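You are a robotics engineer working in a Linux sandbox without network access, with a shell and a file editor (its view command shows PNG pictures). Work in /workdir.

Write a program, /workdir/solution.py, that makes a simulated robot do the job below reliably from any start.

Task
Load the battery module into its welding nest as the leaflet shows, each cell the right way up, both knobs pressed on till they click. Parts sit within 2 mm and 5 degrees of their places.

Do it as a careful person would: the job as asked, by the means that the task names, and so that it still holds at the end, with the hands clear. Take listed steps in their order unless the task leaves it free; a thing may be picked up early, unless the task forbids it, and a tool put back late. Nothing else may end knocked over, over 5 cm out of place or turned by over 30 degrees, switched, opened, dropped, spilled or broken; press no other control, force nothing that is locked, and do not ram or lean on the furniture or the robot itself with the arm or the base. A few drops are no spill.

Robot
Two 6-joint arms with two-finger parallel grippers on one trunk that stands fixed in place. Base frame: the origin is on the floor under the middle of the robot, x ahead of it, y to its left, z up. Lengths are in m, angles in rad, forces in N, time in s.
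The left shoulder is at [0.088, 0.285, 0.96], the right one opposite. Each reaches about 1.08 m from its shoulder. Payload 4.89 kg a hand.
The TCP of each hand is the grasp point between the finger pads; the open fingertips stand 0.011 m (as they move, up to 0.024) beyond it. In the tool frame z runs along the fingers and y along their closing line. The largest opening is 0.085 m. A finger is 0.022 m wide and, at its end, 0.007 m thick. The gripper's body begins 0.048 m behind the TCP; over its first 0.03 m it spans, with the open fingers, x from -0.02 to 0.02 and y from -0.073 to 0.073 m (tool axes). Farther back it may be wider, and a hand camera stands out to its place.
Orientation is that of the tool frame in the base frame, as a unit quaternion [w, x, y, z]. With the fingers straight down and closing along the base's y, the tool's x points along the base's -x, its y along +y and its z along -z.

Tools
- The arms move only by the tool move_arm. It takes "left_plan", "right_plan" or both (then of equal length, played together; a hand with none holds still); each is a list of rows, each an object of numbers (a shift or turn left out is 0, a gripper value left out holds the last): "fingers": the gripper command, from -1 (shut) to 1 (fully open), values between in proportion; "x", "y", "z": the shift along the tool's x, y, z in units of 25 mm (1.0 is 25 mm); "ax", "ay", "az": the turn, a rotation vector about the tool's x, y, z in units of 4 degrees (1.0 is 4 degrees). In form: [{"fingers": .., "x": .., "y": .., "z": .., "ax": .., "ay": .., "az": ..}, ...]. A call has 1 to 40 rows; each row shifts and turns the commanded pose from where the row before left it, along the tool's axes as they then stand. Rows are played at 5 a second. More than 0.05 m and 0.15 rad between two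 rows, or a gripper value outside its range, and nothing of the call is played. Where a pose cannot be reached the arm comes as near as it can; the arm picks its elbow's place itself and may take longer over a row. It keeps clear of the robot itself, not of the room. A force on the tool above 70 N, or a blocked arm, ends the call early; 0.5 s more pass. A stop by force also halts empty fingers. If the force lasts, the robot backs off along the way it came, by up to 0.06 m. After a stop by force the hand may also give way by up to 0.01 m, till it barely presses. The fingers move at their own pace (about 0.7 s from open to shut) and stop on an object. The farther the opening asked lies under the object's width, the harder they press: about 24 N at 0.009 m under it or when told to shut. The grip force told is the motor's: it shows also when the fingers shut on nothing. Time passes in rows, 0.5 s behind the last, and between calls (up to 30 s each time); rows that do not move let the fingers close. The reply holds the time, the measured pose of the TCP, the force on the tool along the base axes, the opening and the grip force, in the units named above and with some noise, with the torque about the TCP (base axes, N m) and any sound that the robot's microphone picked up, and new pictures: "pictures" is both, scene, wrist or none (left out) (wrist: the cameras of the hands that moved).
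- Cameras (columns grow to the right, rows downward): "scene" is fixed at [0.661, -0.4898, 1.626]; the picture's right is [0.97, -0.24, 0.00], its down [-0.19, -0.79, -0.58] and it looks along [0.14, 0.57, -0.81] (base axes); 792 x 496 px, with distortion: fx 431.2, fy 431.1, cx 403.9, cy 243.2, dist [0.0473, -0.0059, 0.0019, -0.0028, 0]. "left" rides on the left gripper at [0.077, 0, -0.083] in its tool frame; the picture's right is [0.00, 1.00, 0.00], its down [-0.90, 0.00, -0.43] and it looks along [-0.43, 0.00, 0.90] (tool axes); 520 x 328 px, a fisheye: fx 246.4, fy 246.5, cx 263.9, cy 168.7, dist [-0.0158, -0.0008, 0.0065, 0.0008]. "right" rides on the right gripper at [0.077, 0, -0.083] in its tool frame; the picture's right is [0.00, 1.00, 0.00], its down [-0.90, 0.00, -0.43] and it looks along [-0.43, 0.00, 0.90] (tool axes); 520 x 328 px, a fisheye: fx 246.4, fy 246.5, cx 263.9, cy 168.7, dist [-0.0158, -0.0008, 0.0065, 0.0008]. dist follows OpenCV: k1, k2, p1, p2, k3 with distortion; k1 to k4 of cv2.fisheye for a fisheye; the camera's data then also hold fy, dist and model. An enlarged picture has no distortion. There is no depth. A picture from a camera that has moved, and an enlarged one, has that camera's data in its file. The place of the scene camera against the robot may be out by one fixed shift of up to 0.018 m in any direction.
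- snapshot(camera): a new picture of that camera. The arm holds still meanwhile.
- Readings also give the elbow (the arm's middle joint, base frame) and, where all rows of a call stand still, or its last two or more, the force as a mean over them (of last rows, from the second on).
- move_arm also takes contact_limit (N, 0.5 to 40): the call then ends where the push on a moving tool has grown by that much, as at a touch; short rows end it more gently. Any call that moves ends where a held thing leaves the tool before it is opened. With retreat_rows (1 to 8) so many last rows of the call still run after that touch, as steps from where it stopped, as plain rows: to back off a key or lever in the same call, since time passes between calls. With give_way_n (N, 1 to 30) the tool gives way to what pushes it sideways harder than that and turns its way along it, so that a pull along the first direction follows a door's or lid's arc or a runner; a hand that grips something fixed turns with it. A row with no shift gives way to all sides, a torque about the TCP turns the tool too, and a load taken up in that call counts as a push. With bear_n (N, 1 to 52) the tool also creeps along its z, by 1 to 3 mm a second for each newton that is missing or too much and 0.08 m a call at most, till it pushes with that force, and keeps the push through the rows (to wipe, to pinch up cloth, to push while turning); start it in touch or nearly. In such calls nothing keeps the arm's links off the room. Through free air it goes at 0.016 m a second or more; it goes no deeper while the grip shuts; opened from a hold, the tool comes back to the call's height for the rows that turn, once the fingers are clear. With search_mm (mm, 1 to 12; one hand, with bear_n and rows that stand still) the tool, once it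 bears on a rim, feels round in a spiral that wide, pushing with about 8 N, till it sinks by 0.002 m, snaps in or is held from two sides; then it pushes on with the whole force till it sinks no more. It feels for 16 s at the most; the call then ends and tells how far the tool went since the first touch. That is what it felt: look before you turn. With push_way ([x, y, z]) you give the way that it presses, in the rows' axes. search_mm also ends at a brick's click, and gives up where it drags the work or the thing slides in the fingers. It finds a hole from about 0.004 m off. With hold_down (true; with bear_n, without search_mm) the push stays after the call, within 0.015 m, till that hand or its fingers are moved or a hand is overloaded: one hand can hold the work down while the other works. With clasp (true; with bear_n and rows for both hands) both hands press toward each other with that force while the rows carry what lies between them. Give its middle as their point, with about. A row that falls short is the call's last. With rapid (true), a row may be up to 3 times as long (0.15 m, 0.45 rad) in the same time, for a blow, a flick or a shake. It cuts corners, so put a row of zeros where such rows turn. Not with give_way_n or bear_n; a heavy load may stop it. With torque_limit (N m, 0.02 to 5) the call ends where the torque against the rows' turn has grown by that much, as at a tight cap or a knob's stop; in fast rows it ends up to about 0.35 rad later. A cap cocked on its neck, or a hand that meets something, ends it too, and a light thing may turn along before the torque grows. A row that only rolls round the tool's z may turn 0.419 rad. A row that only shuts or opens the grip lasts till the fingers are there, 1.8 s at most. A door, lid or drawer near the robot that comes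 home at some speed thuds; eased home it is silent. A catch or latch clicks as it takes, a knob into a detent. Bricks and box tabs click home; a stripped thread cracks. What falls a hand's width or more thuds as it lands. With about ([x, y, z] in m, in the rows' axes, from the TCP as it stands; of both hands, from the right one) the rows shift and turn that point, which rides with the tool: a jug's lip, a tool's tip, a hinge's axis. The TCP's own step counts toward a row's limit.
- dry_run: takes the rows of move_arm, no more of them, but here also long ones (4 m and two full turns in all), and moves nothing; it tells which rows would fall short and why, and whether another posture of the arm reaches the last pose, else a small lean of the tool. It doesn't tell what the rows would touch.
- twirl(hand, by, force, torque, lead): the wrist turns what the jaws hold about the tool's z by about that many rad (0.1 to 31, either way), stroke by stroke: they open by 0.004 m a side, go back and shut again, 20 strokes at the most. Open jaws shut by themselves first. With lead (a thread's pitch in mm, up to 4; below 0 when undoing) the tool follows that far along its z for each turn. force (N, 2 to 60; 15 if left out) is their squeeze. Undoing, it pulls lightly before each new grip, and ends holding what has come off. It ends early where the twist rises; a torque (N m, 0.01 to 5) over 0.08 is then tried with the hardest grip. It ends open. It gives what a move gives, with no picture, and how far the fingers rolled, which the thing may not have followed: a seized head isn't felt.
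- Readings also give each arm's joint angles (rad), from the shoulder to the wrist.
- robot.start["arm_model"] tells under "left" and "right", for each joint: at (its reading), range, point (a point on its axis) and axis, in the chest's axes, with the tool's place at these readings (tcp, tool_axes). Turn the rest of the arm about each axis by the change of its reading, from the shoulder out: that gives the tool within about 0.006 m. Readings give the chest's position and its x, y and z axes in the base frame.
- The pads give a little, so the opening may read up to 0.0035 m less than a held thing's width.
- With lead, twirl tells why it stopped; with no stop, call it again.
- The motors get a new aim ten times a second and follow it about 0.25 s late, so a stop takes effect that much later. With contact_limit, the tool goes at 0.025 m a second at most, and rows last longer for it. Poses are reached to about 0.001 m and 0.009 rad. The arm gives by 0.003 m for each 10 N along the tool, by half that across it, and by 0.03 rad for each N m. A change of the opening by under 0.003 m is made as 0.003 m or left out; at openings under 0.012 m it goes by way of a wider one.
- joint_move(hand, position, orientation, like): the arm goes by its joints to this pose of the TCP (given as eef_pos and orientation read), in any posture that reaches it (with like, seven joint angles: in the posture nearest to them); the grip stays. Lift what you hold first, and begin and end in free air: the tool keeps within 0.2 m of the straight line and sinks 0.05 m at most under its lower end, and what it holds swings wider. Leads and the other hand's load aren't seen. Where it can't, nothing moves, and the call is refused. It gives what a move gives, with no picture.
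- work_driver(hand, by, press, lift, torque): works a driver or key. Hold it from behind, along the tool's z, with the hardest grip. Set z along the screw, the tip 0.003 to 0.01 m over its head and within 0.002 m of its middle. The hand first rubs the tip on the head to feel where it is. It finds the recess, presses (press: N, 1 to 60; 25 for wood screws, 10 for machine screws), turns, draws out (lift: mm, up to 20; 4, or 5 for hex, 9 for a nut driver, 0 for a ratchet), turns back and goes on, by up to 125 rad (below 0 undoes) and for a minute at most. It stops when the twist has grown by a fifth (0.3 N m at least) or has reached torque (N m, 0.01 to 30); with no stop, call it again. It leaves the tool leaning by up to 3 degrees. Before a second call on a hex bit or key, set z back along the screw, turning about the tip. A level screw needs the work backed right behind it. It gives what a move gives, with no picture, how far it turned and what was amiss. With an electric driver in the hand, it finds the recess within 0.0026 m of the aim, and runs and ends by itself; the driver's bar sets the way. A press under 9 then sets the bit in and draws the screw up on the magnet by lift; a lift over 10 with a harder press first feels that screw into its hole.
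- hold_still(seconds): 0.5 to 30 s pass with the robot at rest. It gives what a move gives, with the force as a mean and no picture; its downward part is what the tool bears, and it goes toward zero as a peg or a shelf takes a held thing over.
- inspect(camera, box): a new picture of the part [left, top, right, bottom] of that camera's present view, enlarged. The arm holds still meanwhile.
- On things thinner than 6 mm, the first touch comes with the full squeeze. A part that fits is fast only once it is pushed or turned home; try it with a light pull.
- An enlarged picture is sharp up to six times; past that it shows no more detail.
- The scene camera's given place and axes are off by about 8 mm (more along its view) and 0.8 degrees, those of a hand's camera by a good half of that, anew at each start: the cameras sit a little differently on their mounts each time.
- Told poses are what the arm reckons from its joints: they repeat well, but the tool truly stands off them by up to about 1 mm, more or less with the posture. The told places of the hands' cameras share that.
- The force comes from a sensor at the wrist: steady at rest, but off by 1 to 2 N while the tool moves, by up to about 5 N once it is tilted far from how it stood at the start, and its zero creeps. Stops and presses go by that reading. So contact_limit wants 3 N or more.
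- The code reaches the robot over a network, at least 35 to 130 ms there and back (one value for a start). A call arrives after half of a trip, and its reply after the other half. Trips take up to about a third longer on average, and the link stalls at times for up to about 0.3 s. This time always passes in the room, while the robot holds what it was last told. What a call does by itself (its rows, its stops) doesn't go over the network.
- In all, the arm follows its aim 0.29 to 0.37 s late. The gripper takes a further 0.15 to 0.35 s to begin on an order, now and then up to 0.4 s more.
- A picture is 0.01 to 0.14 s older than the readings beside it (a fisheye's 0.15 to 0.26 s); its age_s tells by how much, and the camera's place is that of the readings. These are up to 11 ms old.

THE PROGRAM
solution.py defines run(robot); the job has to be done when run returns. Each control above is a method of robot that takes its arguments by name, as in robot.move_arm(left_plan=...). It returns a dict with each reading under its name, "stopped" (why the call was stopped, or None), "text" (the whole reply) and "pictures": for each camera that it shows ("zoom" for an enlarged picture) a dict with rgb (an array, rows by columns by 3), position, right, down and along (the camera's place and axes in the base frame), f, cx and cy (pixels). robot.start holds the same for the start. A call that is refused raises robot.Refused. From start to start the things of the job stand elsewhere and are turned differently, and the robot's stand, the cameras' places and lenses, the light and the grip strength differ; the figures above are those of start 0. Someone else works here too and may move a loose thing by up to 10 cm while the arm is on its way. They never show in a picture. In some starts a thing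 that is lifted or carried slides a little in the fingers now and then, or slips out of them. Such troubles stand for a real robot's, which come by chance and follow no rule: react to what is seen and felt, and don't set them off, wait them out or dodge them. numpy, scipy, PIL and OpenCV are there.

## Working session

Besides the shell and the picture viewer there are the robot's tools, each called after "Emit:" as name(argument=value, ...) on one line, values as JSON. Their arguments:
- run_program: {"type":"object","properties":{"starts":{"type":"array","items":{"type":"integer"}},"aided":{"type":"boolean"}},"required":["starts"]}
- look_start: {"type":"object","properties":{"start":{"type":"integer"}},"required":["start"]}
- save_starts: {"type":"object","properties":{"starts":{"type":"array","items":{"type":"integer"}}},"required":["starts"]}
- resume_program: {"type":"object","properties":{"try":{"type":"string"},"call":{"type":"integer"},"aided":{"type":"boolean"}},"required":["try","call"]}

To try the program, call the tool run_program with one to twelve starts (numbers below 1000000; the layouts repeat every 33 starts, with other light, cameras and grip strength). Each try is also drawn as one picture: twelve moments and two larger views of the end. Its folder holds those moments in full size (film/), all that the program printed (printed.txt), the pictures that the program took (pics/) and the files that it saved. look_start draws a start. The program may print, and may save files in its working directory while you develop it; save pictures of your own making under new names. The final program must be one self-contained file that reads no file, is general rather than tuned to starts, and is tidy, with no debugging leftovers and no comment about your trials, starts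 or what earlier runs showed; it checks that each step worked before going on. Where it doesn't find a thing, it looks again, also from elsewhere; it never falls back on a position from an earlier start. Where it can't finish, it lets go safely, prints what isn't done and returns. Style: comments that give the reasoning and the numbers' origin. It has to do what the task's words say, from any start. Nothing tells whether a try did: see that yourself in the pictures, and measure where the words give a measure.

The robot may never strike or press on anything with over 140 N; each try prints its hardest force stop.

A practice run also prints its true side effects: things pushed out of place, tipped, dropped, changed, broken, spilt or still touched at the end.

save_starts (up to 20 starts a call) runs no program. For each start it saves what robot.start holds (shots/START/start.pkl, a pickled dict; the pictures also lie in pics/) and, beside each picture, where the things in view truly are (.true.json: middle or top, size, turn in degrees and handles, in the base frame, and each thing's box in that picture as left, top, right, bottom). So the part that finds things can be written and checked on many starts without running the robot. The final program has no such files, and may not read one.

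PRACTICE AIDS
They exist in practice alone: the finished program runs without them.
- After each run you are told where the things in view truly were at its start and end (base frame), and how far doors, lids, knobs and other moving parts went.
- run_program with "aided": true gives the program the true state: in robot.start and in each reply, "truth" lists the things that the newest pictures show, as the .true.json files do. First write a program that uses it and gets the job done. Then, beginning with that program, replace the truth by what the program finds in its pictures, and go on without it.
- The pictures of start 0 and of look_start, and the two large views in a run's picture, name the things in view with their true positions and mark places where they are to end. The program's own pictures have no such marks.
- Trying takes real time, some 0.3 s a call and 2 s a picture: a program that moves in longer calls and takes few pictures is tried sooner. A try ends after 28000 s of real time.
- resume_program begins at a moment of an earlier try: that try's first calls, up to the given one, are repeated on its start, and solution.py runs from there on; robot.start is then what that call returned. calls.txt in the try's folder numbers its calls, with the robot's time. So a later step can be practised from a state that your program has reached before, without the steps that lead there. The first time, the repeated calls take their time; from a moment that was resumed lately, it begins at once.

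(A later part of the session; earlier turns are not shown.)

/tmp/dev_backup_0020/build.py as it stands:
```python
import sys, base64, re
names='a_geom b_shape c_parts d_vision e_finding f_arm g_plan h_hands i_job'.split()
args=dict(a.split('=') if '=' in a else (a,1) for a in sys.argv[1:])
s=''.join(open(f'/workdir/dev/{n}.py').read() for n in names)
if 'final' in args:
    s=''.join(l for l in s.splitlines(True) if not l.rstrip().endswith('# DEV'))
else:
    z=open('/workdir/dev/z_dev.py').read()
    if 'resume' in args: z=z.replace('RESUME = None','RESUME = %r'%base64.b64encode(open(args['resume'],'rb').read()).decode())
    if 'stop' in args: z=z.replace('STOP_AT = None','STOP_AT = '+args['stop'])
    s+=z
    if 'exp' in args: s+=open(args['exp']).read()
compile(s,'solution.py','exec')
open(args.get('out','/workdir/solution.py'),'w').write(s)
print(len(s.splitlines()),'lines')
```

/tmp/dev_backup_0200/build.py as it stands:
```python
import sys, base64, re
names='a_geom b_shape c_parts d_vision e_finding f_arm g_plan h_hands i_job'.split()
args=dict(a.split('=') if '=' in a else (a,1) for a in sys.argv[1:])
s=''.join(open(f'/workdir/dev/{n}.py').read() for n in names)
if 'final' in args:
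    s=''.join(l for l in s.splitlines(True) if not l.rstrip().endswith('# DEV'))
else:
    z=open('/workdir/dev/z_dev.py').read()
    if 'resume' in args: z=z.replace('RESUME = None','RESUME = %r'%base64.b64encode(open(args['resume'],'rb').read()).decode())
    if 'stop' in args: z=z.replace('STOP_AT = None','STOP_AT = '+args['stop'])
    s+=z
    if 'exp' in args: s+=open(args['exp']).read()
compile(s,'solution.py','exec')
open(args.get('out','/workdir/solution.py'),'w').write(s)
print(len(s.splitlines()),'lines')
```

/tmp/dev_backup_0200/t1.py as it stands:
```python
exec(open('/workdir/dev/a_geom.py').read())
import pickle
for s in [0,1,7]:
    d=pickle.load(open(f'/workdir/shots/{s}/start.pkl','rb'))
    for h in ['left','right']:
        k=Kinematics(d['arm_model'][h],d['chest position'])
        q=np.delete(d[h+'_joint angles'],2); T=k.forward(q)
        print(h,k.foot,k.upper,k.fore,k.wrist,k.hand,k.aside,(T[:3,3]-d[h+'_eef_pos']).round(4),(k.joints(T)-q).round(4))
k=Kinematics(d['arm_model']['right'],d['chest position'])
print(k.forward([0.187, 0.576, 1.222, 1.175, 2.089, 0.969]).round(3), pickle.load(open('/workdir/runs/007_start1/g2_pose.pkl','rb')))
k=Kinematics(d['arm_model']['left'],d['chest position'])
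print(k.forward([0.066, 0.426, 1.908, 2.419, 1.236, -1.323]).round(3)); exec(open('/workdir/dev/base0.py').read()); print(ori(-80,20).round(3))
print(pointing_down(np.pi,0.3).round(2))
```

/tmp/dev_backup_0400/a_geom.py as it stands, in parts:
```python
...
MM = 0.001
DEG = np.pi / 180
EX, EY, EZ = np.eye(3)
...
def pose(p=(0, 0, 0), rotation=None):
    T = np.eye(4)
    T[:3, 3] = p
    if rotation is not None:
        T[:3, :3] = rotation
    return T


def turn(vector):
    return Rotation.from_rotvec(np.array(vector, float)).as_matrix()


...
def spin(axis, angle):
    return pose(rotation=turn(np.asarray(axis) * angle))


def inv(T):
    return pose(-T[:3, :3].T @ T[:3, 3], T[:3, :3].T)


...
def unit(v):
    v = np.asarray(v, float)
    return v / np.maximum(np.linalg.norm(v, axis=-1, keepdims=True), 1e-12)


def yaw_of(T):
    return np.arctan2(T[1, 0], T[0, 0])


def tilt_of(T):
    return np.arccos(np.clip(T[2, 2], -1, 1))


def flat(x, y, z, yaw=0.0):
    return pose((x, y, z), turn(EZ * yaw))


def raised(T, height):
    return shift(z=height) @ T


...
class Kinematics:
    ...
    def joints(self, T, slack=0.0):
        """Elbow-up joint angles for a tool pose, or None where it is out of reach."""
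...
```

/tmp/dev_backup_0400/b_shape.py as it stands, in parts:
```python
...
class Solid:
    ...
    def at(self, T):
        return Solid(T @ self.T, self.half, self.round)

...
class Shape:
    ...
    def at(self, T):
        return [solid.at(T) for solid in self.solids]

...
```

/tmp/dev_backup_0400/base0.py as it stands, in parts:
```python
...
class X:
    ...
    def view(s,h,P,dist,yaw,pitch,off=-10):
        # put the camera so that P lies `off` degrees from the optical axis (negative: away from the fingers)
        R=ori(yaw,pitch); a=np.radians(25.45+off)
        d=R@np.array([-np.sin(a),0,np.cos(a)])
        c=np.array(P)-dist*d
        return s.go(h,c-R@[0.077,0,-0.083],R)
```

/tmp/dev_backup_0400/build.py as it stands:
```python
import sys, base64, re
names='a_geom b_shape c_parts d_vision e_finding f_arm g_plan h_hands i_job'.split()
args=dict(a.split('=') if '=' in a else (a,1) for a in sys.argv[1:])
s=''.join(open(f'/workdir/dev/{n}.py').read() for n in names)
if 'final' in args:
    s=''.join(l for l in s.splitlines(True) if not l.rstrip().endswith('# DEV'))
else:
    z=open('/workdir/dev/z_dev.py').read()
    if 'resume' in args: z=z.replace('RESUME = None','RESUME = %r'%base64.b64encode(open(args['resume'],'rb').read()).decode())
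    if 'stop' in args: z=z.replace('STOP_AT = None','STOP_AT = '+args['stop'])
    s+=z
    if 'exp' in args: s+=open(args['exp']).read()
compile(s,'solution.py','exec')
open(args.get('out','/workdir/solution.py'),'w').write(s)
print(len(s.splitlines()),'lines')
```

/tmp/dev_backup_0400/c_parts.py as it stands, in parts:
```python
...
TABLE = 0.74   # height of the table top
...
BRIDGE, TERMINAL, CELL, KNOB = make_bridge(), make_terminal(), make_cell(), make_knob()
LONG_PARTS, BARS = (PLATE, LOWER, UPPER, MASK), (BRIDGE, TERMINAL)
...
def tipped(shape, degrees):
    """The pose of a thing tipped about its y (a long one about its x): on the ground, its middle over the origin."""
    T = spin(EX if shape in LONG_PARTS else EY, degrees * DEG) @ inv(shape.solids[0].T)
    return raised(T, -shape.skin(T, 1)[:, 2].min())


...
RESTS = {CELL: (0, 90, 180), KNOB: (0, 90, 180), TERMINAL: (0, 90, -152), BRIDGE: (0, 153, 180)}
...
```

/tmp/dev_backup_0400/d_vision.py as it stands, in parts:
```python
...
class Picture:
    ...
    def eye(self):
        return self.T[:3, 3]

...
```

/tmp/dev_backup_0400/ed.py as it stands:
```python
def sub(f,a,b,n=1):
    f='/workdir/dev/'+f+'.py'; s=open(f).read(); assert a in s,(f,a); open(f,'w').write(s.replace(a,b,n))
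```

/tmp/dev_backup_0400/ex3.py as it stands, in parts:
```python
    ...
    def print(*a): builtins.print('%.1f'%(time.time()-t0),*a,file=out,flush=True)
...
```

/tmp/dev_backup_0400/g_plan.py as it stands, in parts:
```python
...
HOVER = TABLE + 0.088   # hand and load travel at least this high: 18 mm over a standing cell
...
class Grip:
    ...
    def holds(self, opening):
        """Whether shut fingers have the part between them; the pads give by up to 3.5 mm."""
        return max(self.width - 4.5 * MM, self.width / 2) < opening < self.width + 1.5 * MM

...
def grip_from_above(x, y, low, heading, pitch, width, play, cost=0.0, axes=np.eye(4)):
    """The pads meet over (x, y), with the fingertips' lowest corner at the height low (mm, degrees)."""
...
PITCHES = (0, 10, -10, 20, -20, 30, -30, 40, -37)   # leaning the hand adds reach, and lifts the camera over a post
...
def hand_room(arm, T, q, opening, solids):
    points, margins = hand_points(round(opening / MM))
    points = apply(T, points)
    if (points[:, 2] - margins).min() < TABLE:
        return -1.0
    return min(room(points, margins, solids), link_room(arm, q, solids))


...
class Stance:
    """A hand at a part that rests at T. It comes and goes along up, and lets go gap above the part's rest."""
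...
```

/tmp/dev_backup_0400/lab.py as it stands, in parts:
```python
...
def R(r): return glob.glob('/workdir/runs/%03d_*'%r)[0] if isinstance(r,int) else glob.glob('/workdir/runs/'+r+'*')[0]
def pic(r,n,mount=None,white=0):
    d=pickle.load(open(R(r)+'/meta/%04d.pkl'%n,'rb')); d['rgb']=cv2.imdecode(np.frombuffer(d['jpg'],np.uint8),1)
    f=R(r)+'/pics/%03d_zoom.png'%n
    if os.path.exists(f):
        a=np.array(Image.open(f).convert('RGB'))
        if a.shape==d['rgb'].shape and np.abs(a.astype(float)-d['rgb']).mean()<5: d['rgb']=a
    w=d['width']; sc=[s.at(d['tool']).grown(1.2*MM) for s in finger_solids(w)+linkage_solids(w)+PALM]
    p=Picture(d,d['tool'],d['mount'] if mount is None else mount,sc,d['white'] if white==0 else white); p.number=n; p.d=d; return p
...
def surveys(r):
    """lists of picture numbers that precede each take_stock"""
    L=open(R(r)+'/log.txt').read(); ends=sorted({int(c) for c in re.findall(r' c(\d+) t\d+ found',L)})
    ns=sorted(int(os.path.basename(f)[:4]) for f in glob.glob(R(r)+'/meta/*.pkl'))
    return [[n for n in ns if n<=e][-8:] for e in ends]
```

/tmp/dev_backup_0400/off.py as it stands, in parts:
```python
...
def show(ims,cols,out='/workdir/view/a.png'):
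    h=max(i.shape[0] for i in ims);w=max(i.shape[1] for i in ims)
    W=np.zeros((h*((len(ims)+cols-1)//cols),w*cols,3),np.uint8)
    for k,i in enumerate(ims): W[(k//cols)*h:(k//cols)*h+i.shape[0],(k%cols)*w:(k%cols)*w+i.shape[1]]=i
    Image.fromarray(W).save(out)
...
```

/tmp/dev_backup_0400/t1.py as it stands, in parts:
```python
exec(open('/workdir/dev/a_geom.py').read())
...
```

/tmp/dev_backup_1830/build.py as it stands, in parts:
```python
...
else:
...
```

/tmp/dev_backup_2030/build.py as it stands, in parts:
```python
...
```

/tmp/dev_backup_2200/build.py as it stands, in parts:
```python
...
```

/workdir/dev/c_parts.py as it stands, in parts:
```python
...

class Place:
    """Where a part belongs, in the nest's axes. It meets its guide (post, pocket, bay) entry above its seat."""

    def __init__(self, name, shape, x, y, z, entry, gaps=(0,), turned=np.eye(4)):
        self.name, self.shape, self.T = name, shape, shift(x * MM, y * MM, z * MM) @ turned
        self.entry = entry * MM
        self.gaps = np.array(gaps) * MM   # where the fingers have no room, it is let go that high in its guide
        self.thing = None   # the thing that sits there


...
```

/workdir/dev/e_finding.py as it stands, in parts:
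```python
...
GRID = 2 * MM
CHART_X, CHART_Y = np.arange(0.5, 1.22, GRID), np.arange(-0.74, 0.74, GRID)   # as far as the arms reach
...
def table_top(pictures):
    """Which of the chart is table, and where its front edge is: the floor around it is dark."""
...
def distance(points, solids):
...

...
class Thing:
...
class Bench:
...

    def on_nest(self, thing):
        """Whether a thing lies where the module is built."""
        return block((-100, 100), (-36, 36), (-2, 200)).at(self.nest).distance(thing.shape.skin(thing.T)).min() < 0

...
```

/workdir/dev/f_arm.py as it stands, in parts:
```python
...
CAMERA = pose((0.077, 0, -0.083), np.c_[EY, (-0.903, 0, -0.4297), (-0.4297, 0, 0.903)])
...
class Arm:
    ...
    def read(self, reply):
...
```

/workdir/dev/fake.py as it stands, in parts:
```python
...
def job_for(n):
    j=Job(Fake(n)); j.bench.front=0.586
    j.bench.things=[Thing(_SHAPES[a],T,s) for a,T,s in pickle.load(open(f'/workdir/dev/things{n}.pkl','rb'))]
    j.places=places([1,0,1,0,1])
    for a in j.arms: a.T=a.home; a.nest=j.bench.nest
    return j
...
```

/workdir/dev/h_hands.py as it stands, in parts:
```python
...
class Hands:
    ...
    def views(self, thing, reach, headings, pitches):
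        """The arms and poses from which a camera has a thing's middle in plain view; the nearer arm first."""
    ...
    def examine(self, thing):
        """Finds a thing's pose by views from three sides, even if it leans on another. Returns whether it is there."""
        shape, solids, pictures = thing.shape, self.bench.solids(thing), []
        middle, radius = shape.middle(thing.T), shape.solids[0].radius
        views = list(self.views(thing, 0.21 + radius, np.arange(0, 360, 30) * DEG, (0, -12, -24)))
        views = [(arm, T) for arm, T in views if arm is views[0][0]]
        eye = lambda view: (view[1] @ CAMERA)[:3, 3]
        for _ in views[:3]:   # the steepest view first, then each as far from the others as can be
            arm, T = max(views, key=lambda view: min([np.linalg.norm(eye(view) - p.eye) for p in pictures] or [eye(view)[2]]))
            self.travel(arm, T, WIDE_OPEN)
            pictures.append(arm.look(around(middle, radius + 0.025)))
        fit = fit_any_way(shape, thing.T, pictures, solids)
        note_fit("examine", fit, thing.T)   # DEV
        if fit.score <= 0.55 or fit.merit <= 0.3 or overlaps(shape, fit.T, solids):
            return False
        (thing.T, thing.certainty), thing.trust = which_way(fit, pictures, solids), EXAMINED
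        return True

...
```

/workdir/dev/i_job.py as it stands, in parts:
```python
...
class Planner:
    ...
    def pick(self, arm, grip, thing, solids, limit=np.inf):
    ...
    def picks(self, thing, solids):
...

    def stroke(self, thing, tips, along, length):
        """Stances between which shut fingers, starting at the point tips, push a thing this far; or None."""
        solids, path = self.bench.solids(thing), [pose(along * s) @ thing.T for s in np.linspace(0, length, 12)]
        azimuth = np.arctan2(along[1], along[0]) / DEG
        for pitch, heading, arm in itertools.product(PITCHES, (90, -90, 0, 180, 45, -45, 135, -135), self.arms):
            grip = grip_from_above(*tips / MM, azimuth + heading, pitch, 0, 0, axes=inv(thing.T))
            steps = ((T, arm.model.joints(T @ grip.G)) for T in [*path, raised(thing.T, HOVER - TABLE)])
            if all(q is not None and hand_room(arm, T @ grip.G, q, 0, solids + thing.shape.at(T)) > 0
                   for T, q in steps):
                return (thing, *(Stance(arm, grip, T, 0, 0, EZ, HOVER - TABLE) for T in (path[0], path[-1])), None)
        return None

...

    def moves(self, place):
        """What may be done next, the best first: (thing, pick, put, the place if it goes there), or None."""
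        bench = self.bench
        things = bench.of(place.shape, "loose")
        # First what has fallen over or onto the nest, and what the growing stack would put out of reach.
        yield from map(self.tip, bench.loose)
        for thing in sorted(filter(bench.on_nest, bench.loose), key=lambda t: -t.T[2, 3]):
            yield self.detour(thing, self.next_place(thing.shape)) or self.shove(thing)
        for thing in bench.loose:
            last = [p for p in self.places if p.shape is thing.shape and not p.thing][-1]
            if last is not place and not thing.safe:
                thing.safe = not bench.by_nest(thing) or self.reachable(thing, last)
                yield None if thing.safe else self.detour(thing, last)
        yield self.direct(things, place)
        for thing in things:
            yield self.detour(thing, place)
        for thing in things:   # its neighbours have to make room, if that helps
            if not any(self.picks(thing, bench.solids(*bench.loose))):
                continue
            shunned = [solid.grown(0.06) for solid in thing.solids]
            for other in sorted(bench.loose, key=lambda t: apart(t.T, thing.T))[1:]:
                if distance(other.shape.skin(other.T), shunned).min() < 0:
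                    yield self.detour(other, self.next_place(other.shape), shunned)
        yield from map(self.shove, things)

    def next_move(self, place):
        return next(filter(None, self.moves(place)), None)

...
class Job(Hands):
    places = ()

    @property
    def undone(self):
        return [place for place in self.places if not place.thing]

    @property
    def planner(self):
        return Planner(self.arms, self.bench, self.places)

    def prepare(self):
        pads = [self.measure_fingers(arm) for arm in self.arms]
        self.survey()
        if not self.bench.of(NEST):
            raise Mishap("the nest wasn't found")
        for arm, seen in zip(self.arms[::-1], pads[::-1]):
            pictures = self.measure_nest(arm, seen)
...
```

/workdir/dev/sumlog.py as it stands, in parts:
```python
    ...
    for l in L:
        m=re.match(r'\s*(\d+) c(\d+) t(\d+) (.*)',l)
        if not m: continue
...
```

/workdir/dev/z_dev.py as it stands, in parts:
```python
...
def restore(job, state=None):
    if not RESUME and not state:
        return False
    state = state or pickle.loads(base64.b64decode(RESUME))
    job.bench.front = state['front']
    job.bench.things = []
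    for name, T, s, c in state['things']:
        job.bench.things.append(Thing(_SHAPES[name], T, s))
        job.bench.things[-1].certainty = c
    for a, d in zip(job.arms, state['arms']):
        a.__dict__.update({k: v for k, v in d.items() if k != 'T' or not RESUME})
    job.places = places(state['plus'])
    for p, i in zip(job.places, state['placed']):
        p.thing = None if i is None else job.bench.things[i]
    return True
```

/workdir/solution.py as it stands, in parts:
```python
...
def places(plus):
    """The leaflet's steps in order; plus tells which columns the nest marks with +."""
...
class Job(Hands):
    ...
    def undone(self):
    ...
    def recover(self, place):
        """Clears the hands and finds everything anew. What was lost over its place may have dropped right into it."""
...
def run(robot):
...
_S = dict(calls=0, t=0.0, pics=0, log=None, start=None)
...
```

```bash
cd /workdir && cat > /tmp/e3.py <<'EOF'
exec(open('/workdir/dev/ed.py').read())
s=open('/workdir/dev/i_job.py').read()
a=s.index('    def stroke(self'); b=s.index('    def moves(self')
new='''    def stroke(self, thing, tips, along, length, yielding=()):
        """Stances between which shut fingers, starting at the point tips, push a thing this far; or None."""
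        path = [pose(along * s) @ thing.T for s in np.linspace(0, length, 12)]
        everything, firm = self.bench.solids(thing), self.bench.solids(thing, *yielding)
        checks = [(path[0], everything), (raised(thing.T, HOVER - TABLE), everything)] + [(T, firm) for T in path[1:]]
        azimuth = np.arctan2(along[1], along[0]) / DEG
        for pitch, heading, arm in itertools.product(PITCHES, (90, -90, 0, 180, 45, -45, 135, -135), self.arms):
            grip = grip_from_above(*tips / MM, azimuth + heading, pitch, 0, 0, axes=inv(thing.T))
            steps = ((T, arm.model.joints(T @ grip.G), solids) for T, solids in checks)
            if all(q is not None and hand_room(arm, T @ grip.G, q, 0, solids + thing.shape.at(T)) > 0
                   for T, q, solids in steps):
                return (thing, *(Stance(arm, grip, T, 0, 0, EZ, HOVER - TABLE) for T in (path[0], path[-1])), None)
        return None

    def shove(self, thing, yielding=()):
        """A stroke that pushes a thing into the open, where the fingers have no room round it; or None.

        With things that may yield, any stroke will do that meets no others: it breaks up the heap."""
        bench, shape = self.bench, thing.shape
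        solids, skin, middle = bench.solids(thing, *yielding), shape.skin(thing.T), shape.middle(thing.T)
        ground, top, flat_out = skin[:, 2].min(), skin[:, 2].max(), laid(shape, thing.T)
        closest = min(distance(skin + 2 * MM * EZ, solids).min() - 0.5 * MM, 0)   # it may lean on something now
        directions = [spin(EZ, yaw_of(flat_out) + azimuth * DEG)[:3, 0] for azimuth in range(0, 360, 15)]
        directions.sort(key=lambda along: along[0])   # toward the robot first
        for length, along in itertools.product((0.04, 0.07, 0.11, 0.16) * (not thing.topples), directions):
            end = Thing(shape, pose(along * length) @ flat_out, "loose")
            path = (skin + along * s + 2 * MM * EZ for s in np.linspace(0, length, 12))
            if (not bench.holds(shape.skin(end.T, 1)) or any(distance(points, solids).min() < closest for points in path)
                    or not yielding and distance(shape.skin(end.T), solids).min() < 6 * MM):
                continue
            lane = skin[np.abs((skin - middle) @ np.cross(EZ, along)) < 0.014]
            for low in (ground + 1.5 * MM, ground + 12 * MM)[:1 + (top > ground + 0.016)]:   # the second clears a rail
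                back = ((lane[lane[:, 2] > low - 4 * MM] - middle) @ along).min(initial=0)
                x, y, _ = middle + along * (back - 0.017)   # 4 mm clear of the shut fingers
                move = self.stroke(thing, np.array([x, y, low]), along, length, yielding)
                if move and (yielding or any(pick.cost < 3 for pick in self.picks(end, solids))):
                    return move
        return None

    def tip(self, thing):
        """A stroke that tips a long part from its long side back onto its underside; or None."""
        body, along = thing.shape.solids[0].at(thing.T), -unit(thing.T[:3, 2] * (1, 1, 0))
        middle, skin = body.T[:3, 3], body.skin(4 * MM)
        if thing.shape not in LONG_PARTS or abs(thing.T[2, 1]) < 0.5:
            return None
        leans = distance(skin[skin[:, 2] > middle[2]] + 5 * MM * along, self.bench.solids(thing)).min() < 0
        if leans or not self.bench.holds(middle[None] + 0.04 * along):
            return None
        low = min(skin[:, 2].max() - 0.014, TABLE + 0.04)   # pushed this high, it tips before it slides
        back = ((skin[skin[:, 2] > low - 4 * MM] - middle) @ along).min()
        # It falls by itself within 55 mm of the touch; the fingers start up to 12 mm clear of it.
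        strokes = (self.stroke(thing, np.r_[(middle + along * (back - clear))[:2], low], along, length)
                   for clear in (0.025, 0.017) for length in (0.075, 0.05, 0.03))
        return next(filter(None, strokes), None)

'''
open('/workdir/dev/i_job.py','w').write(s[:a]+new+s[b:])
sub('i_job','''        yield from map(self.shove, things)
''','''        yield from map(self.shove, things)
        for thing in things:
            yield self.shove(thing, [t for t in bench.loose if not t.topples])
''')
sub('c_parts','''

class Place:''','''

def laid(shape, T):
    """The rest on the table that a thing would reach from the pose T by the shortest turn."""
    rests = [tipped(shape, tilt) for tilt in RESTS.get(shape, (0, 180))]
    grounds = [(T @ turned @ inv(rest), rest) for rest in rests for turned in shape.turns]
    ground, rest = min(grounds, key=lambda item: tilt_of(item[0]))
    return flat(*shape.middle(T)[:2], TABLE, yaw_of(ground)) @ rest


class Place:''')
sub('e_finding','''    @property
    def spread(self):''','''    @property
    def topples(self):
        """Whether a push would knock it over."""
        return self.shape is CELL and abs(self.T[2, 2]) > 0.7

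    @property
    def spread(self):''')
sub('e_finding','''    def on_nest(self, thing):''','''    def holds(self, points):
        """Whether these points lie over the table, 30 mm or more from its edges."""
        rows = CHART_Y[self.table.any(axis=1)]
        return bool((points[:, :2] > (self.front + 0.03, rows.min() + 0.03)).all() and points[:, 1].max() < rows.max() - 0.03)

    def on_nest(self, thing):''')
sub('h_hands','''        eye = lambda view: (view[1] @ CAMERA)[:3, 3]
        for _ in views[:3]:   # the steepest view first, then each as far from the others as can be
            arm, T = max(views, key=lambda view: min([np.linalg.norm(eye(view) - p.eye) for p in pictures] or [eye(view)[2]]))
''','''        eyes = np.array([(T @ CAMERA)[:3, 3] for _, T in views])
        for _ in views[:3]:   # the steepest view first, then each as far from the others as can be
            merits = np.min([np.linalg.norm(eyes - p.eye, axis=1) for p in pictures] or [eyes[:, 2]], axis=0)
            arm, T = views[merits.argmax()]
''')
EOF
python3 /tmp/e3.py && python3 dev/build.py && sed -n 60,100p dev/a_geom.py && python3 - <<'EOF'
import sys; sys.argv=['x']
exec(open('/workdir/dev/regress.py').read())
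for r in ['041_start124','041_start127','041_start133','037_start117']:
    ps=[pic(r,k) for k in surveys(r)[0]]
    t,f=table_top(ps); rows=CHART_Y[t.any(axis=1)]; print(r,f,rows.min(),rows.max(),len(rows), (rows.max()-rows.min())/GRID+1)
EOF
```

```text
2624 lines

def inv(T):
    return pose(-T[:3, :3].T @ T[:3, 3], T[:3, :3].T)


def apply(T, points):
    return np.asarray(points, float) @ T[:3, :3].T + T[:3, 3]


def nudge(T, step):
    """T after a small step (shift, turn) in its own axes."""
    return T @ pose(step[:3], turn(step[3:]))


def offset(A, B):
    """The step that nudges A onto B."""
    D = inv(A) @ B
    return np.r_[D[:3, 3], turn_vector(D[:3, :3])]


def unit(v):
    v = np.asarray(v, float)
    return v / np.maximum(np.linalg.norm(v, axis=-1, keepdims=True), 1e-12)


def yaw_of(T):
    return np.arctan2(T[1, 0], T[0, 0])


def tilt_of(T):
    return np.arccos(np.clip(T[2, 2], -1, 1))


def flat(x, y, z, yaw=0.0):
    return pose((x, y, z), turn(EZ * yaw))


def raised(T, height):
    return shift(z=height) @ T


041_start124 0.5860000000000001 -0.74 0.7380000000000013 665 740.0000000000007
041_start127 0.5860000000000001 -0.74 0.7380000000000013 685 740.0000000000007
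041_start133 0.5860000000000001 -0.74 0.7380000000000013 661 740.0000000000007
037_start117 0.5860000000000001 -0.74 0.7380000000000013 688 740.0000000000007
```

```bash
cd /workdir && cat > /tmp/e4.py <<'EOF'
exec(open('/workdir/dev/ed.py').read())
sub('e_finding','''        rows = CHART_Y[self.table.any(axis=1)]
        return bool((points[:, :2] > (self.front + 0.03, rows.min() + 0.03)).all() and points[:, 1].max() < rows.max() - 0.03)
''','''        x, y, _ = np.transpose([points.min(axis=0) - 0.03, points.max(axis=0) + 0.03])
        return self.table[slice(*np.searchsorted(CHART_Y, y)), slice(*np.searchsorted(CHART_X, x))].all()
''')
sub('z_dev','''    job.bench.front = state['front']
''','''    job.bench.front = state['front']
    job.bench.table = np.outer(np.abs(CHART_Y) < 0.6, CHART_X > state['front'])
''')
sub('fake','''j.bench.front=0.586
''','''j.bench.front=0.586; j.bench.table=np.outer(np.abs(CHART_Y)<0.6,CHART_X>0.586)
''')
EOF
python3 /tmp/e4.py && python3 dev/build.py && cat /tmp/t1.py | head -50; cat dev/mc3.py; for r in 124 127 133; do echo == $r; grep -a "MISHAP\|checkpoint" runs/041_start$r/log.txt | tail -12 | cut -c1-150; done
```

```text
2625 lines
import sys; sys.argv=['x']
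exec(open('/workdir/dev/regress.py').read())
note=lambda *a:None
def case(r,c,ns,shape,near):
    j=state_before(r,c); b=j.bench
    t=min(b.of(shape,'loose'),key=lambda t:np.linalg.norm(t.T[:2,3]-near))
    return j,t,[pic(r,n) for n in ns],b.solids(t)
cases=[case('041_start124',586,(530,586),TERMINAL,(0.726,-0.083)),case('041_start127',165,(83,165),PLATE,(0.857,-0.143)),case('041_start133',323,(323,343),CELL,(0.82,0.225))]
for j,t,ps,sc in cases:
    shape=t.shape; mid=pose(shape.solids[0].T[:3,3]); rng=np.random.default_rng(0)
    for reach in (8,12):
        t0=time.time(); out=[]
        for i in range(200):
            if shape in LONG_PARTS: turned=pose(rotation=turn(rng.normal(0,6*DEG,3)))@spin(EX,rng.uniform(0,2*np.pi))
            else: turned=pose(rotation=Rotation.random(random_state=rng).as_matrix())
            start=pose(rng.normal(0,4*MM,3))@t.T@mid@turned@inv(mid)
            f=Fit(shape,start,ps,doubt(12,12,30,30),reach*MM,sc); out.append(f)
        out.sort(key=lambda f:-f.merit)
        print(shape.name,reach,where(t.T),'%.0fs'%(time.time()-t0))
        for f in out[:8]: print('   %.2f %.2f'%(f.score,f.merit),where(f.T),np.round(shape.middle(f.T)*1000))
# offline: the survey's poses are off by some mm; the close look corrects them. Does the plan hold?
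exec(open('/workdir/dev/mc.py').read().split("def mc(")[0])
def run3(n,seed):
    rng=np.random.default_rng(seed); j=job_n(n); truth={}; log=[]; t0=time.time(); worst=0
    for t in j.bench.loose:
        truth[t]=t.T; T=spin(EZ,rng.normal(0,0.7*DEG))@t.T; T[:3,3]=t.T[:3,3]+np.r_[rng.normal(0,1.3*MM,2),0]; t.T=T
    for p in j.places:
        for k in range(12):
            if p.thing: break
            if not j.bench.of(p.shape,'loose'): p.thing=True; break
            m=next(filter(None,j.planner.moves(p)),None)
            if not m: print(n,seed,'NO WAY',p.name,log,flush=True); return
            thing,a,b,pl=m
            if thing in truth:
                thing.T=truth.pop(thing)
                if a.grip.width and not j.planner.pick(a.arm,a.grip,thing,j.bench.solids(thing)): log.append('regrip '+thing.shape.name[:5]); continue
            if not pl:
                log.append(('detour ' if a.grip.width else 'shove ')+thing.shape.name[:5]+'@'+p.name[:5]); thing.T=toppled(thing.shape,b.T); thing.safe=True; continue
            c=a.cost+b.cost+a.grip.cost
            if c>5.5: log.append('%s %.1f'%(p.name[:9],c))
            thing.T=j.bench.nest@p.T; thing.state='placed'; p.thing=thing
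        else: print(n,seed,'LOOP',p.name,log,flush=True); return
    print(n,seed,'ok',log,'%.0fs'%(time.time()-t0),flush=True)
for n in map(int,sys.argv[2:]): run3(n,n+1000*int(sys.argv[1]))
== 124
1537 c469 t1135 === checkpoint terminal bus bar
1561 c472 t1159 MISHAP the terminal bus bar is no longer where it was
1630 c507 t1222 === checkpoint terminal bus bar
1648 c510 t1243 MISHAP the terminal bus bar is no longer where it was
1676 c527 t1268 === checkpoint terminal bus bar
1696 c530 t1288 MISHAP the terminal bus bar is no longer where it was
1805 c583 t1388 === checkpoint terminal bus bar
1825 c586 t1411 MISHAP the terminal bus bar is no longer where it was
1939 c639 t1512 === checkpoint terminal bus bar
1963 c642 t1536 MISHAP the terminal bus bar is no longer where it was
2074 c695 t1636 === checkpoint terminal bus bar
2100 c698 t1659 MISHAP the terminal bus bar is no longer where it was
== 127
 701 c100 t298 === checkpoint insulating plate
 752 c103 t335 MISHAP no way was found to bring the insulating plate to its place
 786 c120 t361 === checkpoint insulating plate
 836 c123 t398 MISHAP no way was found to bring the insulating plate to its place
 889 c140 t420 === checkpoint insulating plate
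 990 c143 t456 MISHAP no way was found to bring the insulating plate to its place
1038 c160 t479 === checkpoint insulating plate
1108 c165 t520 MISHAP the insulating plate is no longer where it was
1148 c182 t544 === checkpoint insulating plate
1212 c185 t580 MISHAP no way was found to bring the insulating plate to its place
1278 c202 t602 === checkpoint insulating plate
1362 c205 t639 MISHAP no way was found to bring the insulating plate to its place
== 133
1257 c341 t836 === checkpoint cell 4 of the front row
1313 c343 t864 MISHAP the battery cell is no longer where it was
1360 c361 t888 === checkpoint cell 4 of the front row
1393 c363 t914 MISHAP the battery cell is no longer where it was
1429 c381 t941 === checkpoint cell 4 of the front row
1466 c383 t968 MISHAP the battery cell is no longer where it was
1499 c401 t992 === checkpoint cell 4 of the front row
1534 c403 t1019 MISHAP the battery cell is no longer where it was
1567 c421 t1043 === checkpoint cell 4 of the front row
1596 c423 t1070 MISHAP the battery cell is no longer where it was
1629 c441 t1097 === checkpoint cell 4 of the front row
1659 c443 t1124 MISHAP the battery cell is no longer where it was
```

```bash
cd /workdir && for r in 041_start124 041_start127 041_start133 037_start117; do echo == $r; grep -a -B3 -m3 "MISHAP" runs/$r/log.txt | grep -a "MISHAP\|checkpoint" | cut -c1-150; grep -a "slipped\|checkpoint" runs/$r/log.txt | grep -a -B1 slipped | cut -c1-120; done
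```

```text
== 041_start124
 593 c96 t273 MISHAP the lower cell frame slipped out of the fingers
1234 c360 t909 MISHAP the terminal bus bar slipped out of the fingers
1417 c416 t1037 MISHAP the terminal bus bar is no longer where it was
 582 c89 t256 === checkpoint lower cell frame
 593 c96 t273 MISHAP the lower cell frame slipped out of the fingers
--
1222 c355 t896 === checkpoint terminal bus bar
1234 c360 t909 MISHAP the terminal bus bar slipped out of the fingers
== 041_start127
 553 c63 t216 MISHAP the insulating plate slipped out of the fingers
 666 c83 t273 MISHAP no way was found to bring the insulating plate to its place
 752 c103 t335 MISHAP no way was found to bring the insulating plate to its place
 479 c54 t173 === checkpoint insulating plate
 553 c63 t216 MISHAP the insulating plate slipped out of the fingers
== 041_start133
 577 c83 t240 MISHAP the lower cell frame slipped out of the fingers
1016 c268 t678 MISHAP the battery cell slipped out of the fingers
1137 c303 t762 MISHAP the battery cell is no longer where it was
 564 c76 t222 === checkpoint lower cell frame
 577 c83 t240 MISHAP the lower cell frame slipped out of the fingers
--
1005 c262 t660 === checkpoint cell 3 of the front row
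1016 c268 t678 MISHAP the battery cell slipped out of the fingers
== 037_start117
 618 c214 t493 MISHAP the battery cell slipped out of the fingers
 889 c301 t694 MISHAP the battery cell slipped out of the fingers
1198 c415 t956 MISHAP the bridge bus bar slipped out of the fingers
 607 c209 t480 === checkpoint cell 2 of the front row
 618 c214 t493 MISHAP the battery cell slipped out of the fingers
--
 872 c294 t674 === checkpoint cell 5 of the front row
 889 c301 t694 MISHAP the battery cell slipped out of the fingers
--
1187 c409 t938 === checkpoint left bridge bus bar
1198 c415 t956 MISHAP the bridge bus bar slipped out of the fingers
--
1260 c447 t1018 === checkpoint middle bridge bus bar
1281 c457 t1041 MISHAP the bridge bus bar slipped out of the fingers
```

```bash
cd /workdir && cat > dev/multi.py <<'EOF'
# build a solution.py that resumes any of several tries: args RUN:CALL[:more places]; picks by the robot's time
import sys,glob,os,re,base64,subprocess
table={}
extra=[a for a in sys.argv[1:] if a.endswith('.py')]
for a in sys.argv[1:]:
    if a in extra: continue
    r,c,*k=a.split(':'); c=int(c)
    f=[f for f in sorted(glob.glob(f'/workdir/runs/{r}/meta/*.state')) if int(os.path.basename(f)[:4])<=c][-1]
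    t=[int(t) for n,t in re.findall(r' c(\d+) t(\d+) ',open(f'/workdir/runs/{r}/log.txt',errors='ignore').read()) if int(n)<=c][-1]
    table[t]=(base64.b64encode(open(f,'rb').read()).decode(),int(k[0]) if k else 2,c)
    print(r,c,t,f)
open('/tmp/multi_exp.py','w').write('''
_TABLE=%r
_watch, _restore = watch, restore
def watch(robot):
    global RESUME, _MORE
    RESUME, _MORE, c = _TABLE[min(_TABLE, key=lambda t: abs(t - robot.start['t']))]
    w = _watch(robot); _S['calls'] = c
    return w
def restore(job, state=None):
    global STOP_AT
    r = _restore(job, state)
    STOP_AT = job.places.index(job.undone[0]) + _MORE
    job.recover(job.undone[0])
    return r
'''%table+''.join(open(e).read() for e in extra))
subprocess.run(['python3','/workdir/dev/build.py','exp=/tmp/multi_exp.py'])
EOF
python3 dev/multi.py 041_start124:360:1 041_start127:63:1 041_start133:268:1 037_start117:457:1
```

```text
2639 lines
041_start124 360 909 /workdir/runs/041_start124/meta/0355.state
041_start127 63 216 /workdir/runs/041_start127/meta/0054.state
041_start133 268 678 /workdir/runs/041_start133/meta/0262.state
037_start117 457 1041 /workdir/runs/037_start117/meta/0447.state
```

Emit:
resume_program(try="041_start127", call=63)

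```text
start 127: the program ran to its end; ended at 1036 s after 258 calls; force stops 0; side effects: none; picture: runs/042_start127/film.png
truly, at the start (base frame, m): insulating plate middle [0.745, -0.26, 0.752], turned -88.0 degrees; lower cell frame middle [1.05, -0.325, 0.769], turned -146.0 degrees; upper cell frame middle [0.826, -0.26, 0.758], turned -90.0 degrees; battery cell middle [0.795, 0.412, 0.775], turned -38.0 degrees; battery cell middle [0.956, 0.282, 0.775], turned -154.0 degrees; battery cell middle [0.828, 0.337, 0.775], turned -90.0 degrees; battery cell middle [0.882, 0.337, 0.775], turned -90.0 degrees; battery cell middle [0.828, 0.285, 0.775], turned -90.0 degrees; battery cell middle [0.882, 0.285, 0.775], turned -90.0 degrees; battery cell middle [0.828, 0.233, 0.775], turned -90.0 degrees; battery cell middle [0.882, 0.233, 0.775], turned -90.0 degrees; battery cell middle [0.785, 0.182, 0.775], turned 57.0 degrees; battery cell middle [0.882, 0.181, 0.775], turned -90.0 degrees; bridge bus bar middle [0.661, -0.07, 0.746], turned -42.0 degrees; bridge bus bar middle [0.917, -0.014, 0.746], turned 31.0 degrees; terminal bus bar middle [0.719, 0.067, 0.746], turned -32.0 degrees
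truly, at the end (base frame, m): insulating plate middle [0.858, -0.152, 0.742], turned 179.0 degrees; lower cell frame middle [1.05, -0.325, 0.769], turned -146.0 degrees; upper cell frame middle [0.737, -0.37, 0.748], turned 0.0 degrees; battery cell middle [0.795, 0.412, 0.775], turned -38.0 degrees; battery cell middle [0.956, 0.282, 0.775], turned -154.0 degrees; battery cell middle [0.828, 0.337, 0.775], turned -90.0 degrees; battery cell middle [0.882, 0.337, 0.775], turned -90.0 degrees; battery cell middle [0.828, 0.285, 0.775], turned -90.0 degrees; battery cell middle [0.882, 0.285, 0.775], turned -90.0 degrees; battery cell middle [0.828, 0.233, 0.775], turned -90.0 degrees; battery cell middle [0.882, 0.233, 0.775], turned -90.0 degrees; battery cell middle [0.785, 0.182, 0.775], turned 57.0 degrees; battery cell middle [0.882, 0.181, 0.775], turned -90.0 degrees; bridge bus bar middle [0.661, -0.07, 0.746], turned -42.0 degrees; bridge bus bar middle [0.717, -0.009, 0.746], turned 90.0 degrees; terminal bus bar middle [0.719, 0.067, 0.746], turned -32.0 degrees
Trying again: no way was found to bring the insulating plate to its place
Trying again: no way was found to bring the insulating plate to its place
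Trying again: no way was found to bring the insulating plate to its place
Trying again: no way was found to bring the insulating plate to its place
Trying again: no way was found to bring the insulating plate to its place
Trying again: no way was found to bring the insulating plate to its place
Trying again: no way was found to bring the insulating plate to its place
Trying again: no way was found to bring the insulating plate to its place
Stopped: too many tries. Not done: insulating plate, lower cell frame, cell 1 of the back row, cell 2 of the back row, cell 3 of the back row, cell 4 of the back row, cell 5 of the back row, cell 1 of the front row, cell 2 of the front row, cell 3 of the front row, cell 4 of the front row, cell 5 of the front row, upper cell frame, terminal bus bar, left bridge bus bar, middle bridge bus bar, welding mask, left knob, right knob.
```

```bash
cd /workdir && grep -av "^ *[0-9]* c[0-9]* t[0-9]*    " runs/042_start127/log.txt | grep -av " found " | cut -c1-220 | head -60
```

```text
 137 c87 t267 fit examine insulating plate score 0.93 merit 0.91 n 442 moved [1.4 -2.0 5.6 | -1.29 0.85 0.25] err [0.2 0.1 0.1 | 0.25 0.14 0.11] (856.9 -143.8 750.3) yaw -180.0 tilt 23.8 pics [83, 85, 87]
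 166 c93 t285 fit examine knob score 0.79 merit 0.70 n 122 moved [-0.8 -2.2 20.5 | 163.40 -69.10 -6.98] err [0.2 0.2 0.7 | 2.80 2.42 6.66] (854.8 -109.9 760.5) yaw -46.0 tilt 174.8 pics [89, 91, 93]
 166 c93 t285 === checkpoint insulating plate
 183 c93 t285 shove (856.9 -143.8 750.3) yaw -180.0 tilt 23.8 to (966.9 -143.7 750.3) yaw -180.0 tilt 23.8 right
 263 c121 t375 fit examine insulating plate score 0.81 merit 0.75 n 412 moved [-0.6 0.7 -0.3 | -3.34 -0.11 -0.17] err [0.2 0.1 0.2 | 0.58 0.18 0.09] (858.6 -151.0 739.5) yaw 178.5 tilt 3.3 pics [117, 119, 121]
 263 c121 t375 === checkpoint insulating plate
 353 c145 t451 fit examine insulating plate score 0.72 merit 0.67 n 410 moved [-0.9 0.8 -0.2 | -4.25 -0.20 0.02] err [0.3 0.1 0.2 | 0.49 0.20 0.09] (859.0 -151.0 739.6) yaw 178.5 tilt 4.3 pics [141, 143, 145]
 353 c145 t451 === checkpoint insulating plate
 466 c169 t530 fit examine insulating plate score 0.80 merit 0.74 n 410 moved [-0.6 -0.2 -0.1 | -3.32 -0.01 -0.00] err [0.1 0.1 0.2 | 0.63 0.18 0.10] (858.6 -150.9 739.8) yaw 178.6 tilt 3.3 pics [165, 167, 169]
 466 c169 t530 === checkpoint insulating plate
 567 c193 t606 fit examine insulating plate score 0.81 merit 0.76 n 414 moved [-0.3 0.9 0.1 | -1.79 -0.72 0.16] err [0.1 0.1 0.3 | 0.68 0.23 0.11] (858.1 -150.8 740.0) yaw 178.8 tilt 1.9 pics [189, 191, 193]
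 567 c193 t606 === checkpoint insulating plate
 589 c193 t606 fetch knob (852.5 -110.2 738.1) yaw 134.0 tilt 5.2 right G(6 0 36) pitch -19 heading -93 open 34 gap 0.0 cost 0.64+1.60
 603 c195 t638 fit sight knob score 0.68 merit 0.65 n 57 moved [0.2 -1.0 0.1 | 0.06 0.01 0.00] err [0.5 0.5 0.7 | 0.69 0.68 1.00] (853.1 -109.4 738.2) yaw 134.0 tilt 5.2 pics [195]
 607 c198 t647 set down (716.0 131.3 740.0) yaw -60.3 tilt 0.0 right G(6 0 36) pitch -20 heading -60 open 34 gap 0.0 cost 0.64+0.13
 611 c200 t650 loose load [-0.6 0.2 0.7 | -0.03 -0.44 0.00] 0.77 firm 0.06
 611 c200 t650 fit load knob score 0.77 merit 0.64 n 48 moved [-0.6 0.2 0.7 | -0.03 -0.44 0.00] err [1.3 0.3 0.7 | 0.58 4.08 0.60] (715.0 133.5 826.6) yaw -60.3 tilt 0.7 pics [200]
 618 c204 t661 fit sight knob score 0.95 merit 0.95 n 64 moved [0.4 1.4 -0.1 | -0.00 0.01 0.00] err [0.4 0.2 0.6 | 0.29 0.30 4.00] (717.4 131.6 739.9) yaw -60.3 tilt 0.0 pics [204]
 618 c204 t661 === checkpoint insulating plate
 624 c204 t661 fetch upper cell frame (825.9 -261.3 749.6) yaw -90.2 tilt 0.5 right G(-0 -0 21) pitch 0 heading 90 open 68 gap 0.0 cost 0.00+0.60
 632 c206 t674 fit sight upper cell frame score 0.90 merit 0.79 n 233 moved [1.0 0.8 0.1 | -0.41 0.01 -0.01] err [0.2 0.2 0.4 | 0.91 0.25 0.13] (826.7 -262.2 749.7) yaw -90.2 tilt 0.4 pics [206]
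 637 c209 t684 set down (736.0 -368.7 740.0) yaw -0.3 tilt 0.0 right G(-0 -0 21) pitch 0 heading 180 open 68 gap 0.0 cost 0.00+0.48
 641 c211 t687 fit load upper cell frame score 0.88 merit 0.64 n 144 moved [-0.1 -0.1 0.3 | 0.06 -0.62 -0.06] err [0.1 0.2 0.2 | 0.47 0.29 0.19] (736.7 -368.4 828.2) yaw -0.4 tilt 0.7 pics [211]
 648 c215 t697 fit sight upper cell frame score 0.98 merit 0.86 n 232 moved [1.6 -0.5 -0.1 | 0.01 0.03 0.49] err [0.1 0.1 0.3 | 0.29 0.20 0.11] (737.6 -369.3 739.9) yaw 0.2 tilt 0.0 pics [215]
 648 c215 t697 === checkpoint insulating plate
 652 c217 t701 fit stack stack score 0.94 merit 0.92 n 244 moved [0.0 0.3 -0.0 | -0.00 0.00 0.09] err [0.2 0.1 0.5 | 0.05 0.05 0.10] (834.9 11.2 755.0) yaw -90.2 tilt 0.0 pics [217]
 652 c217 t701 fetch insulating plate (858.1 -150.8 740.0) yaw 178.8 tilt 1.9 right G(8 0 23) pitch 11 heading 179 open 68 gap 0.0 cost 2.24+1.10
 654 c219 t704 fit sight insulating plate score 0.98 merit 0.98 n 161 moved [-0.5 -0.1 -0.1 | 0.02 0.42 -0.31] err [0.2 0.1 0.4 | 0.68 0.40 0.09] (858.6 -150.7 739.9) yaw 178.5 tilt 1.8 pics [219]
 654 c219 t704 === checkpoint insulating plate
 658 c221 t710 fit stack stack score 0.86 merit 0.82 n 266 moved [0.4 0.6 -0.1 | 0.00 0.00 0.01] err [0.3 0.1 0.5 | 0.05 0.05 0.10] (835.1 10.9 754.9) yaw -90.2 tilt 0.0 pics [221]
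 658 c221 t710 fetch insulating plate (858.6 -150.7 739.9) yaw 178.5 tilt 1.8 right G(50 0 21) pitch 0 heading 178 open 68 gap 0.0 cost 4.04+0.62
 660 c223 t714 fit sight insulating plate score 0.96 merit 0.96 n 164 moved [-0.0 0.4 -0.3 | 0.05 0.04 0.24] err [0.3 0.1 0.4 | 0.67 0.28 0.09] (858.6 -151.1 739.6) yaw 178.7 tilt 1.7 pics [223]
 660 c223 t714 === checkpoint insulating plate
 728 c247 t764 fit examine insulating plate score 0.75 merit 0.75 n 483 moved [-0.3 0.8 -0.8 | -1.98 -0.27 -0.09] err [0.1 0.1 0.2 | 0.61 0.17 0.09] (858.7 -151.1 739.0) yaw 178.6 tilt 2.0 pics [243, 245, 247]
 728 c247 t764 === checkpoint insulating plate
 821 c271 t844 fit examine insulating plate score 0.80 merit 0.80 n 481 moved [-1.4 0.0 -0.3 | -3.96 0.02 0.04] err [0.1 0.1 0.2 | 0.37 0.17 0.09] (858.7 -151.1 739.6) yaw 178.6 tilt 4.0 pics [267, 269, 271]
 821 c271 t844 === checkpoint insulating plate
 928 c295 t921 fit examine insulating plate score 0.80 merit 0.80 n 482 moved [-0.6 -0.1 -1.3 | 1.97 -0.02 0.15] err [0.2 0.1 0.2 | 0.46 0.17 0.08] (859.0 -150.1 738.5) yaw 178.7 tilt 2.0 pics [291, 293, 295]
 928 c295 t921 === checkpoint insulating plate
1029 c319 t1000 fit examine insulating plate score 0.77 merit 0.77 n 481 moved [0.1 1.8 -1.4 | 3.06 -0.09 -0.42] err [0.2 0.1 0.2 | 0.56 0.18 0.09] (859.3 -150.6 738.6) yaw 178.5 tilt 3.1 pics [315, 317, 319]
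1029 c319 t1000 === checkpoint insulating plate
1046 c319 t1000 IMPASSE Traceback (most recent call last):
  File "solution.py", line 2502, in run
    job.work()
    ~~~~~~~~^^
  File "solution.py", line 2477, in work
    raise Impasse("too many tries")
<run_path>.Impasse: too many tries
```

```bash
cd /workdir && grep -a " c9[3-9] \| c10[0-2] " runs/042_start127/log.txt | cut -c1-220; python3 - <<'EOF'
import sys; sys.argv=['x']
exec(open('/workdir/dev/regress.py').read())
r='042_start127'
ims=[]
for n in (83,85,87,89,91,93,117,119,121,243,245,247):
    ims.append(cv2.resize(cv2.imread(glob.glob(R(r)+'/fits/%04d_examine.jpg'%n)[0])[...,::-1],(400,400)))
show(ims,4)
EOF
```

```text
 166 c93 t285 fit examine knob score 0.79 merit 0.70 n 122 moved [-0.8 -2.2 20.5 | 163.40 -69.10 -6.98] err [0.2 0.2 0.7 | 2.80 2.42 6.66] (854.8 -109.9 760.5) yaw -46.0 tilt 174.8 pics [89, 91, 93]
 166 c93 t285 === checkpoint insulating plate
 183 c93 t285 shove (856.9 -143.8 750.3) yaw -180.0 tilt 23.8 to (966.9 -143.7 750.3) yaw -180.0 tilt 23.8 right
 193 c94 t317    r 5r  (747.9 -144.6 862.8) err [0.0 -0.0 0.0 | 0.16 -0.32 0.17] F [0.4, 0.7, 0.4] M [-0.1, 0.05, 0.01] w 0.0 28.8  
 196 c95 t323    r 25r {'contact_limit': 4} (747.4 -144.7 775.0) err [0.1 0.5 -0.2 | -0.24 0.08 0.17] F [-0.3, 0.0, 0.6] M [-0.02, -0.04, 0.01] w 0.0 27.9  
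 199 c96 t328    r 24r {'contact_limit': 8} (858.0 -144.5 774.2) err [-0.1 -0.1 0.8 | -0.24 0.08 -0.31] F [0.2, 0.1, 0.2] M [-0.03, 0.02, 0.0] w 0.0 29.3  
 200 c97 t330    r 7r  (857.3 -144.2 863.4) err [-0.3 0.7 -0.6 | 0.16 0.00 0.00] F [-0.4, -0.3, -0.1] M [0.03, -0.06, -0.02] w 0.0 28.1  
 202 c98 t334    r 12r  (741.6 -371.8 1074.7) err [0.7 0.6 -0.1 | 0.36 -0.06 0.09] F [0.1, -0.1, 0.5] M [0.01, 0.02, 0.0] w 85.2 0.0  
 203 c100 t335    r 5r  (886.0 -394.9 1065.5) err [0.1 0.4 0.8 | -0.07 -0.11 -0.07] F [-1.1, -0.5, 0.5] M [0.04, -0.12, 0.02] w 85.2 0.0  
 205 c102 t338    r 8r  (886.3 -102.6 1067.5) err [-0.5 -0.4 -1.1 | -0.31 0.22 0.08] F [0.3, -0.9, 1.3] M [0.1, 0.07, 0.02] w 85.2 0.1  
```

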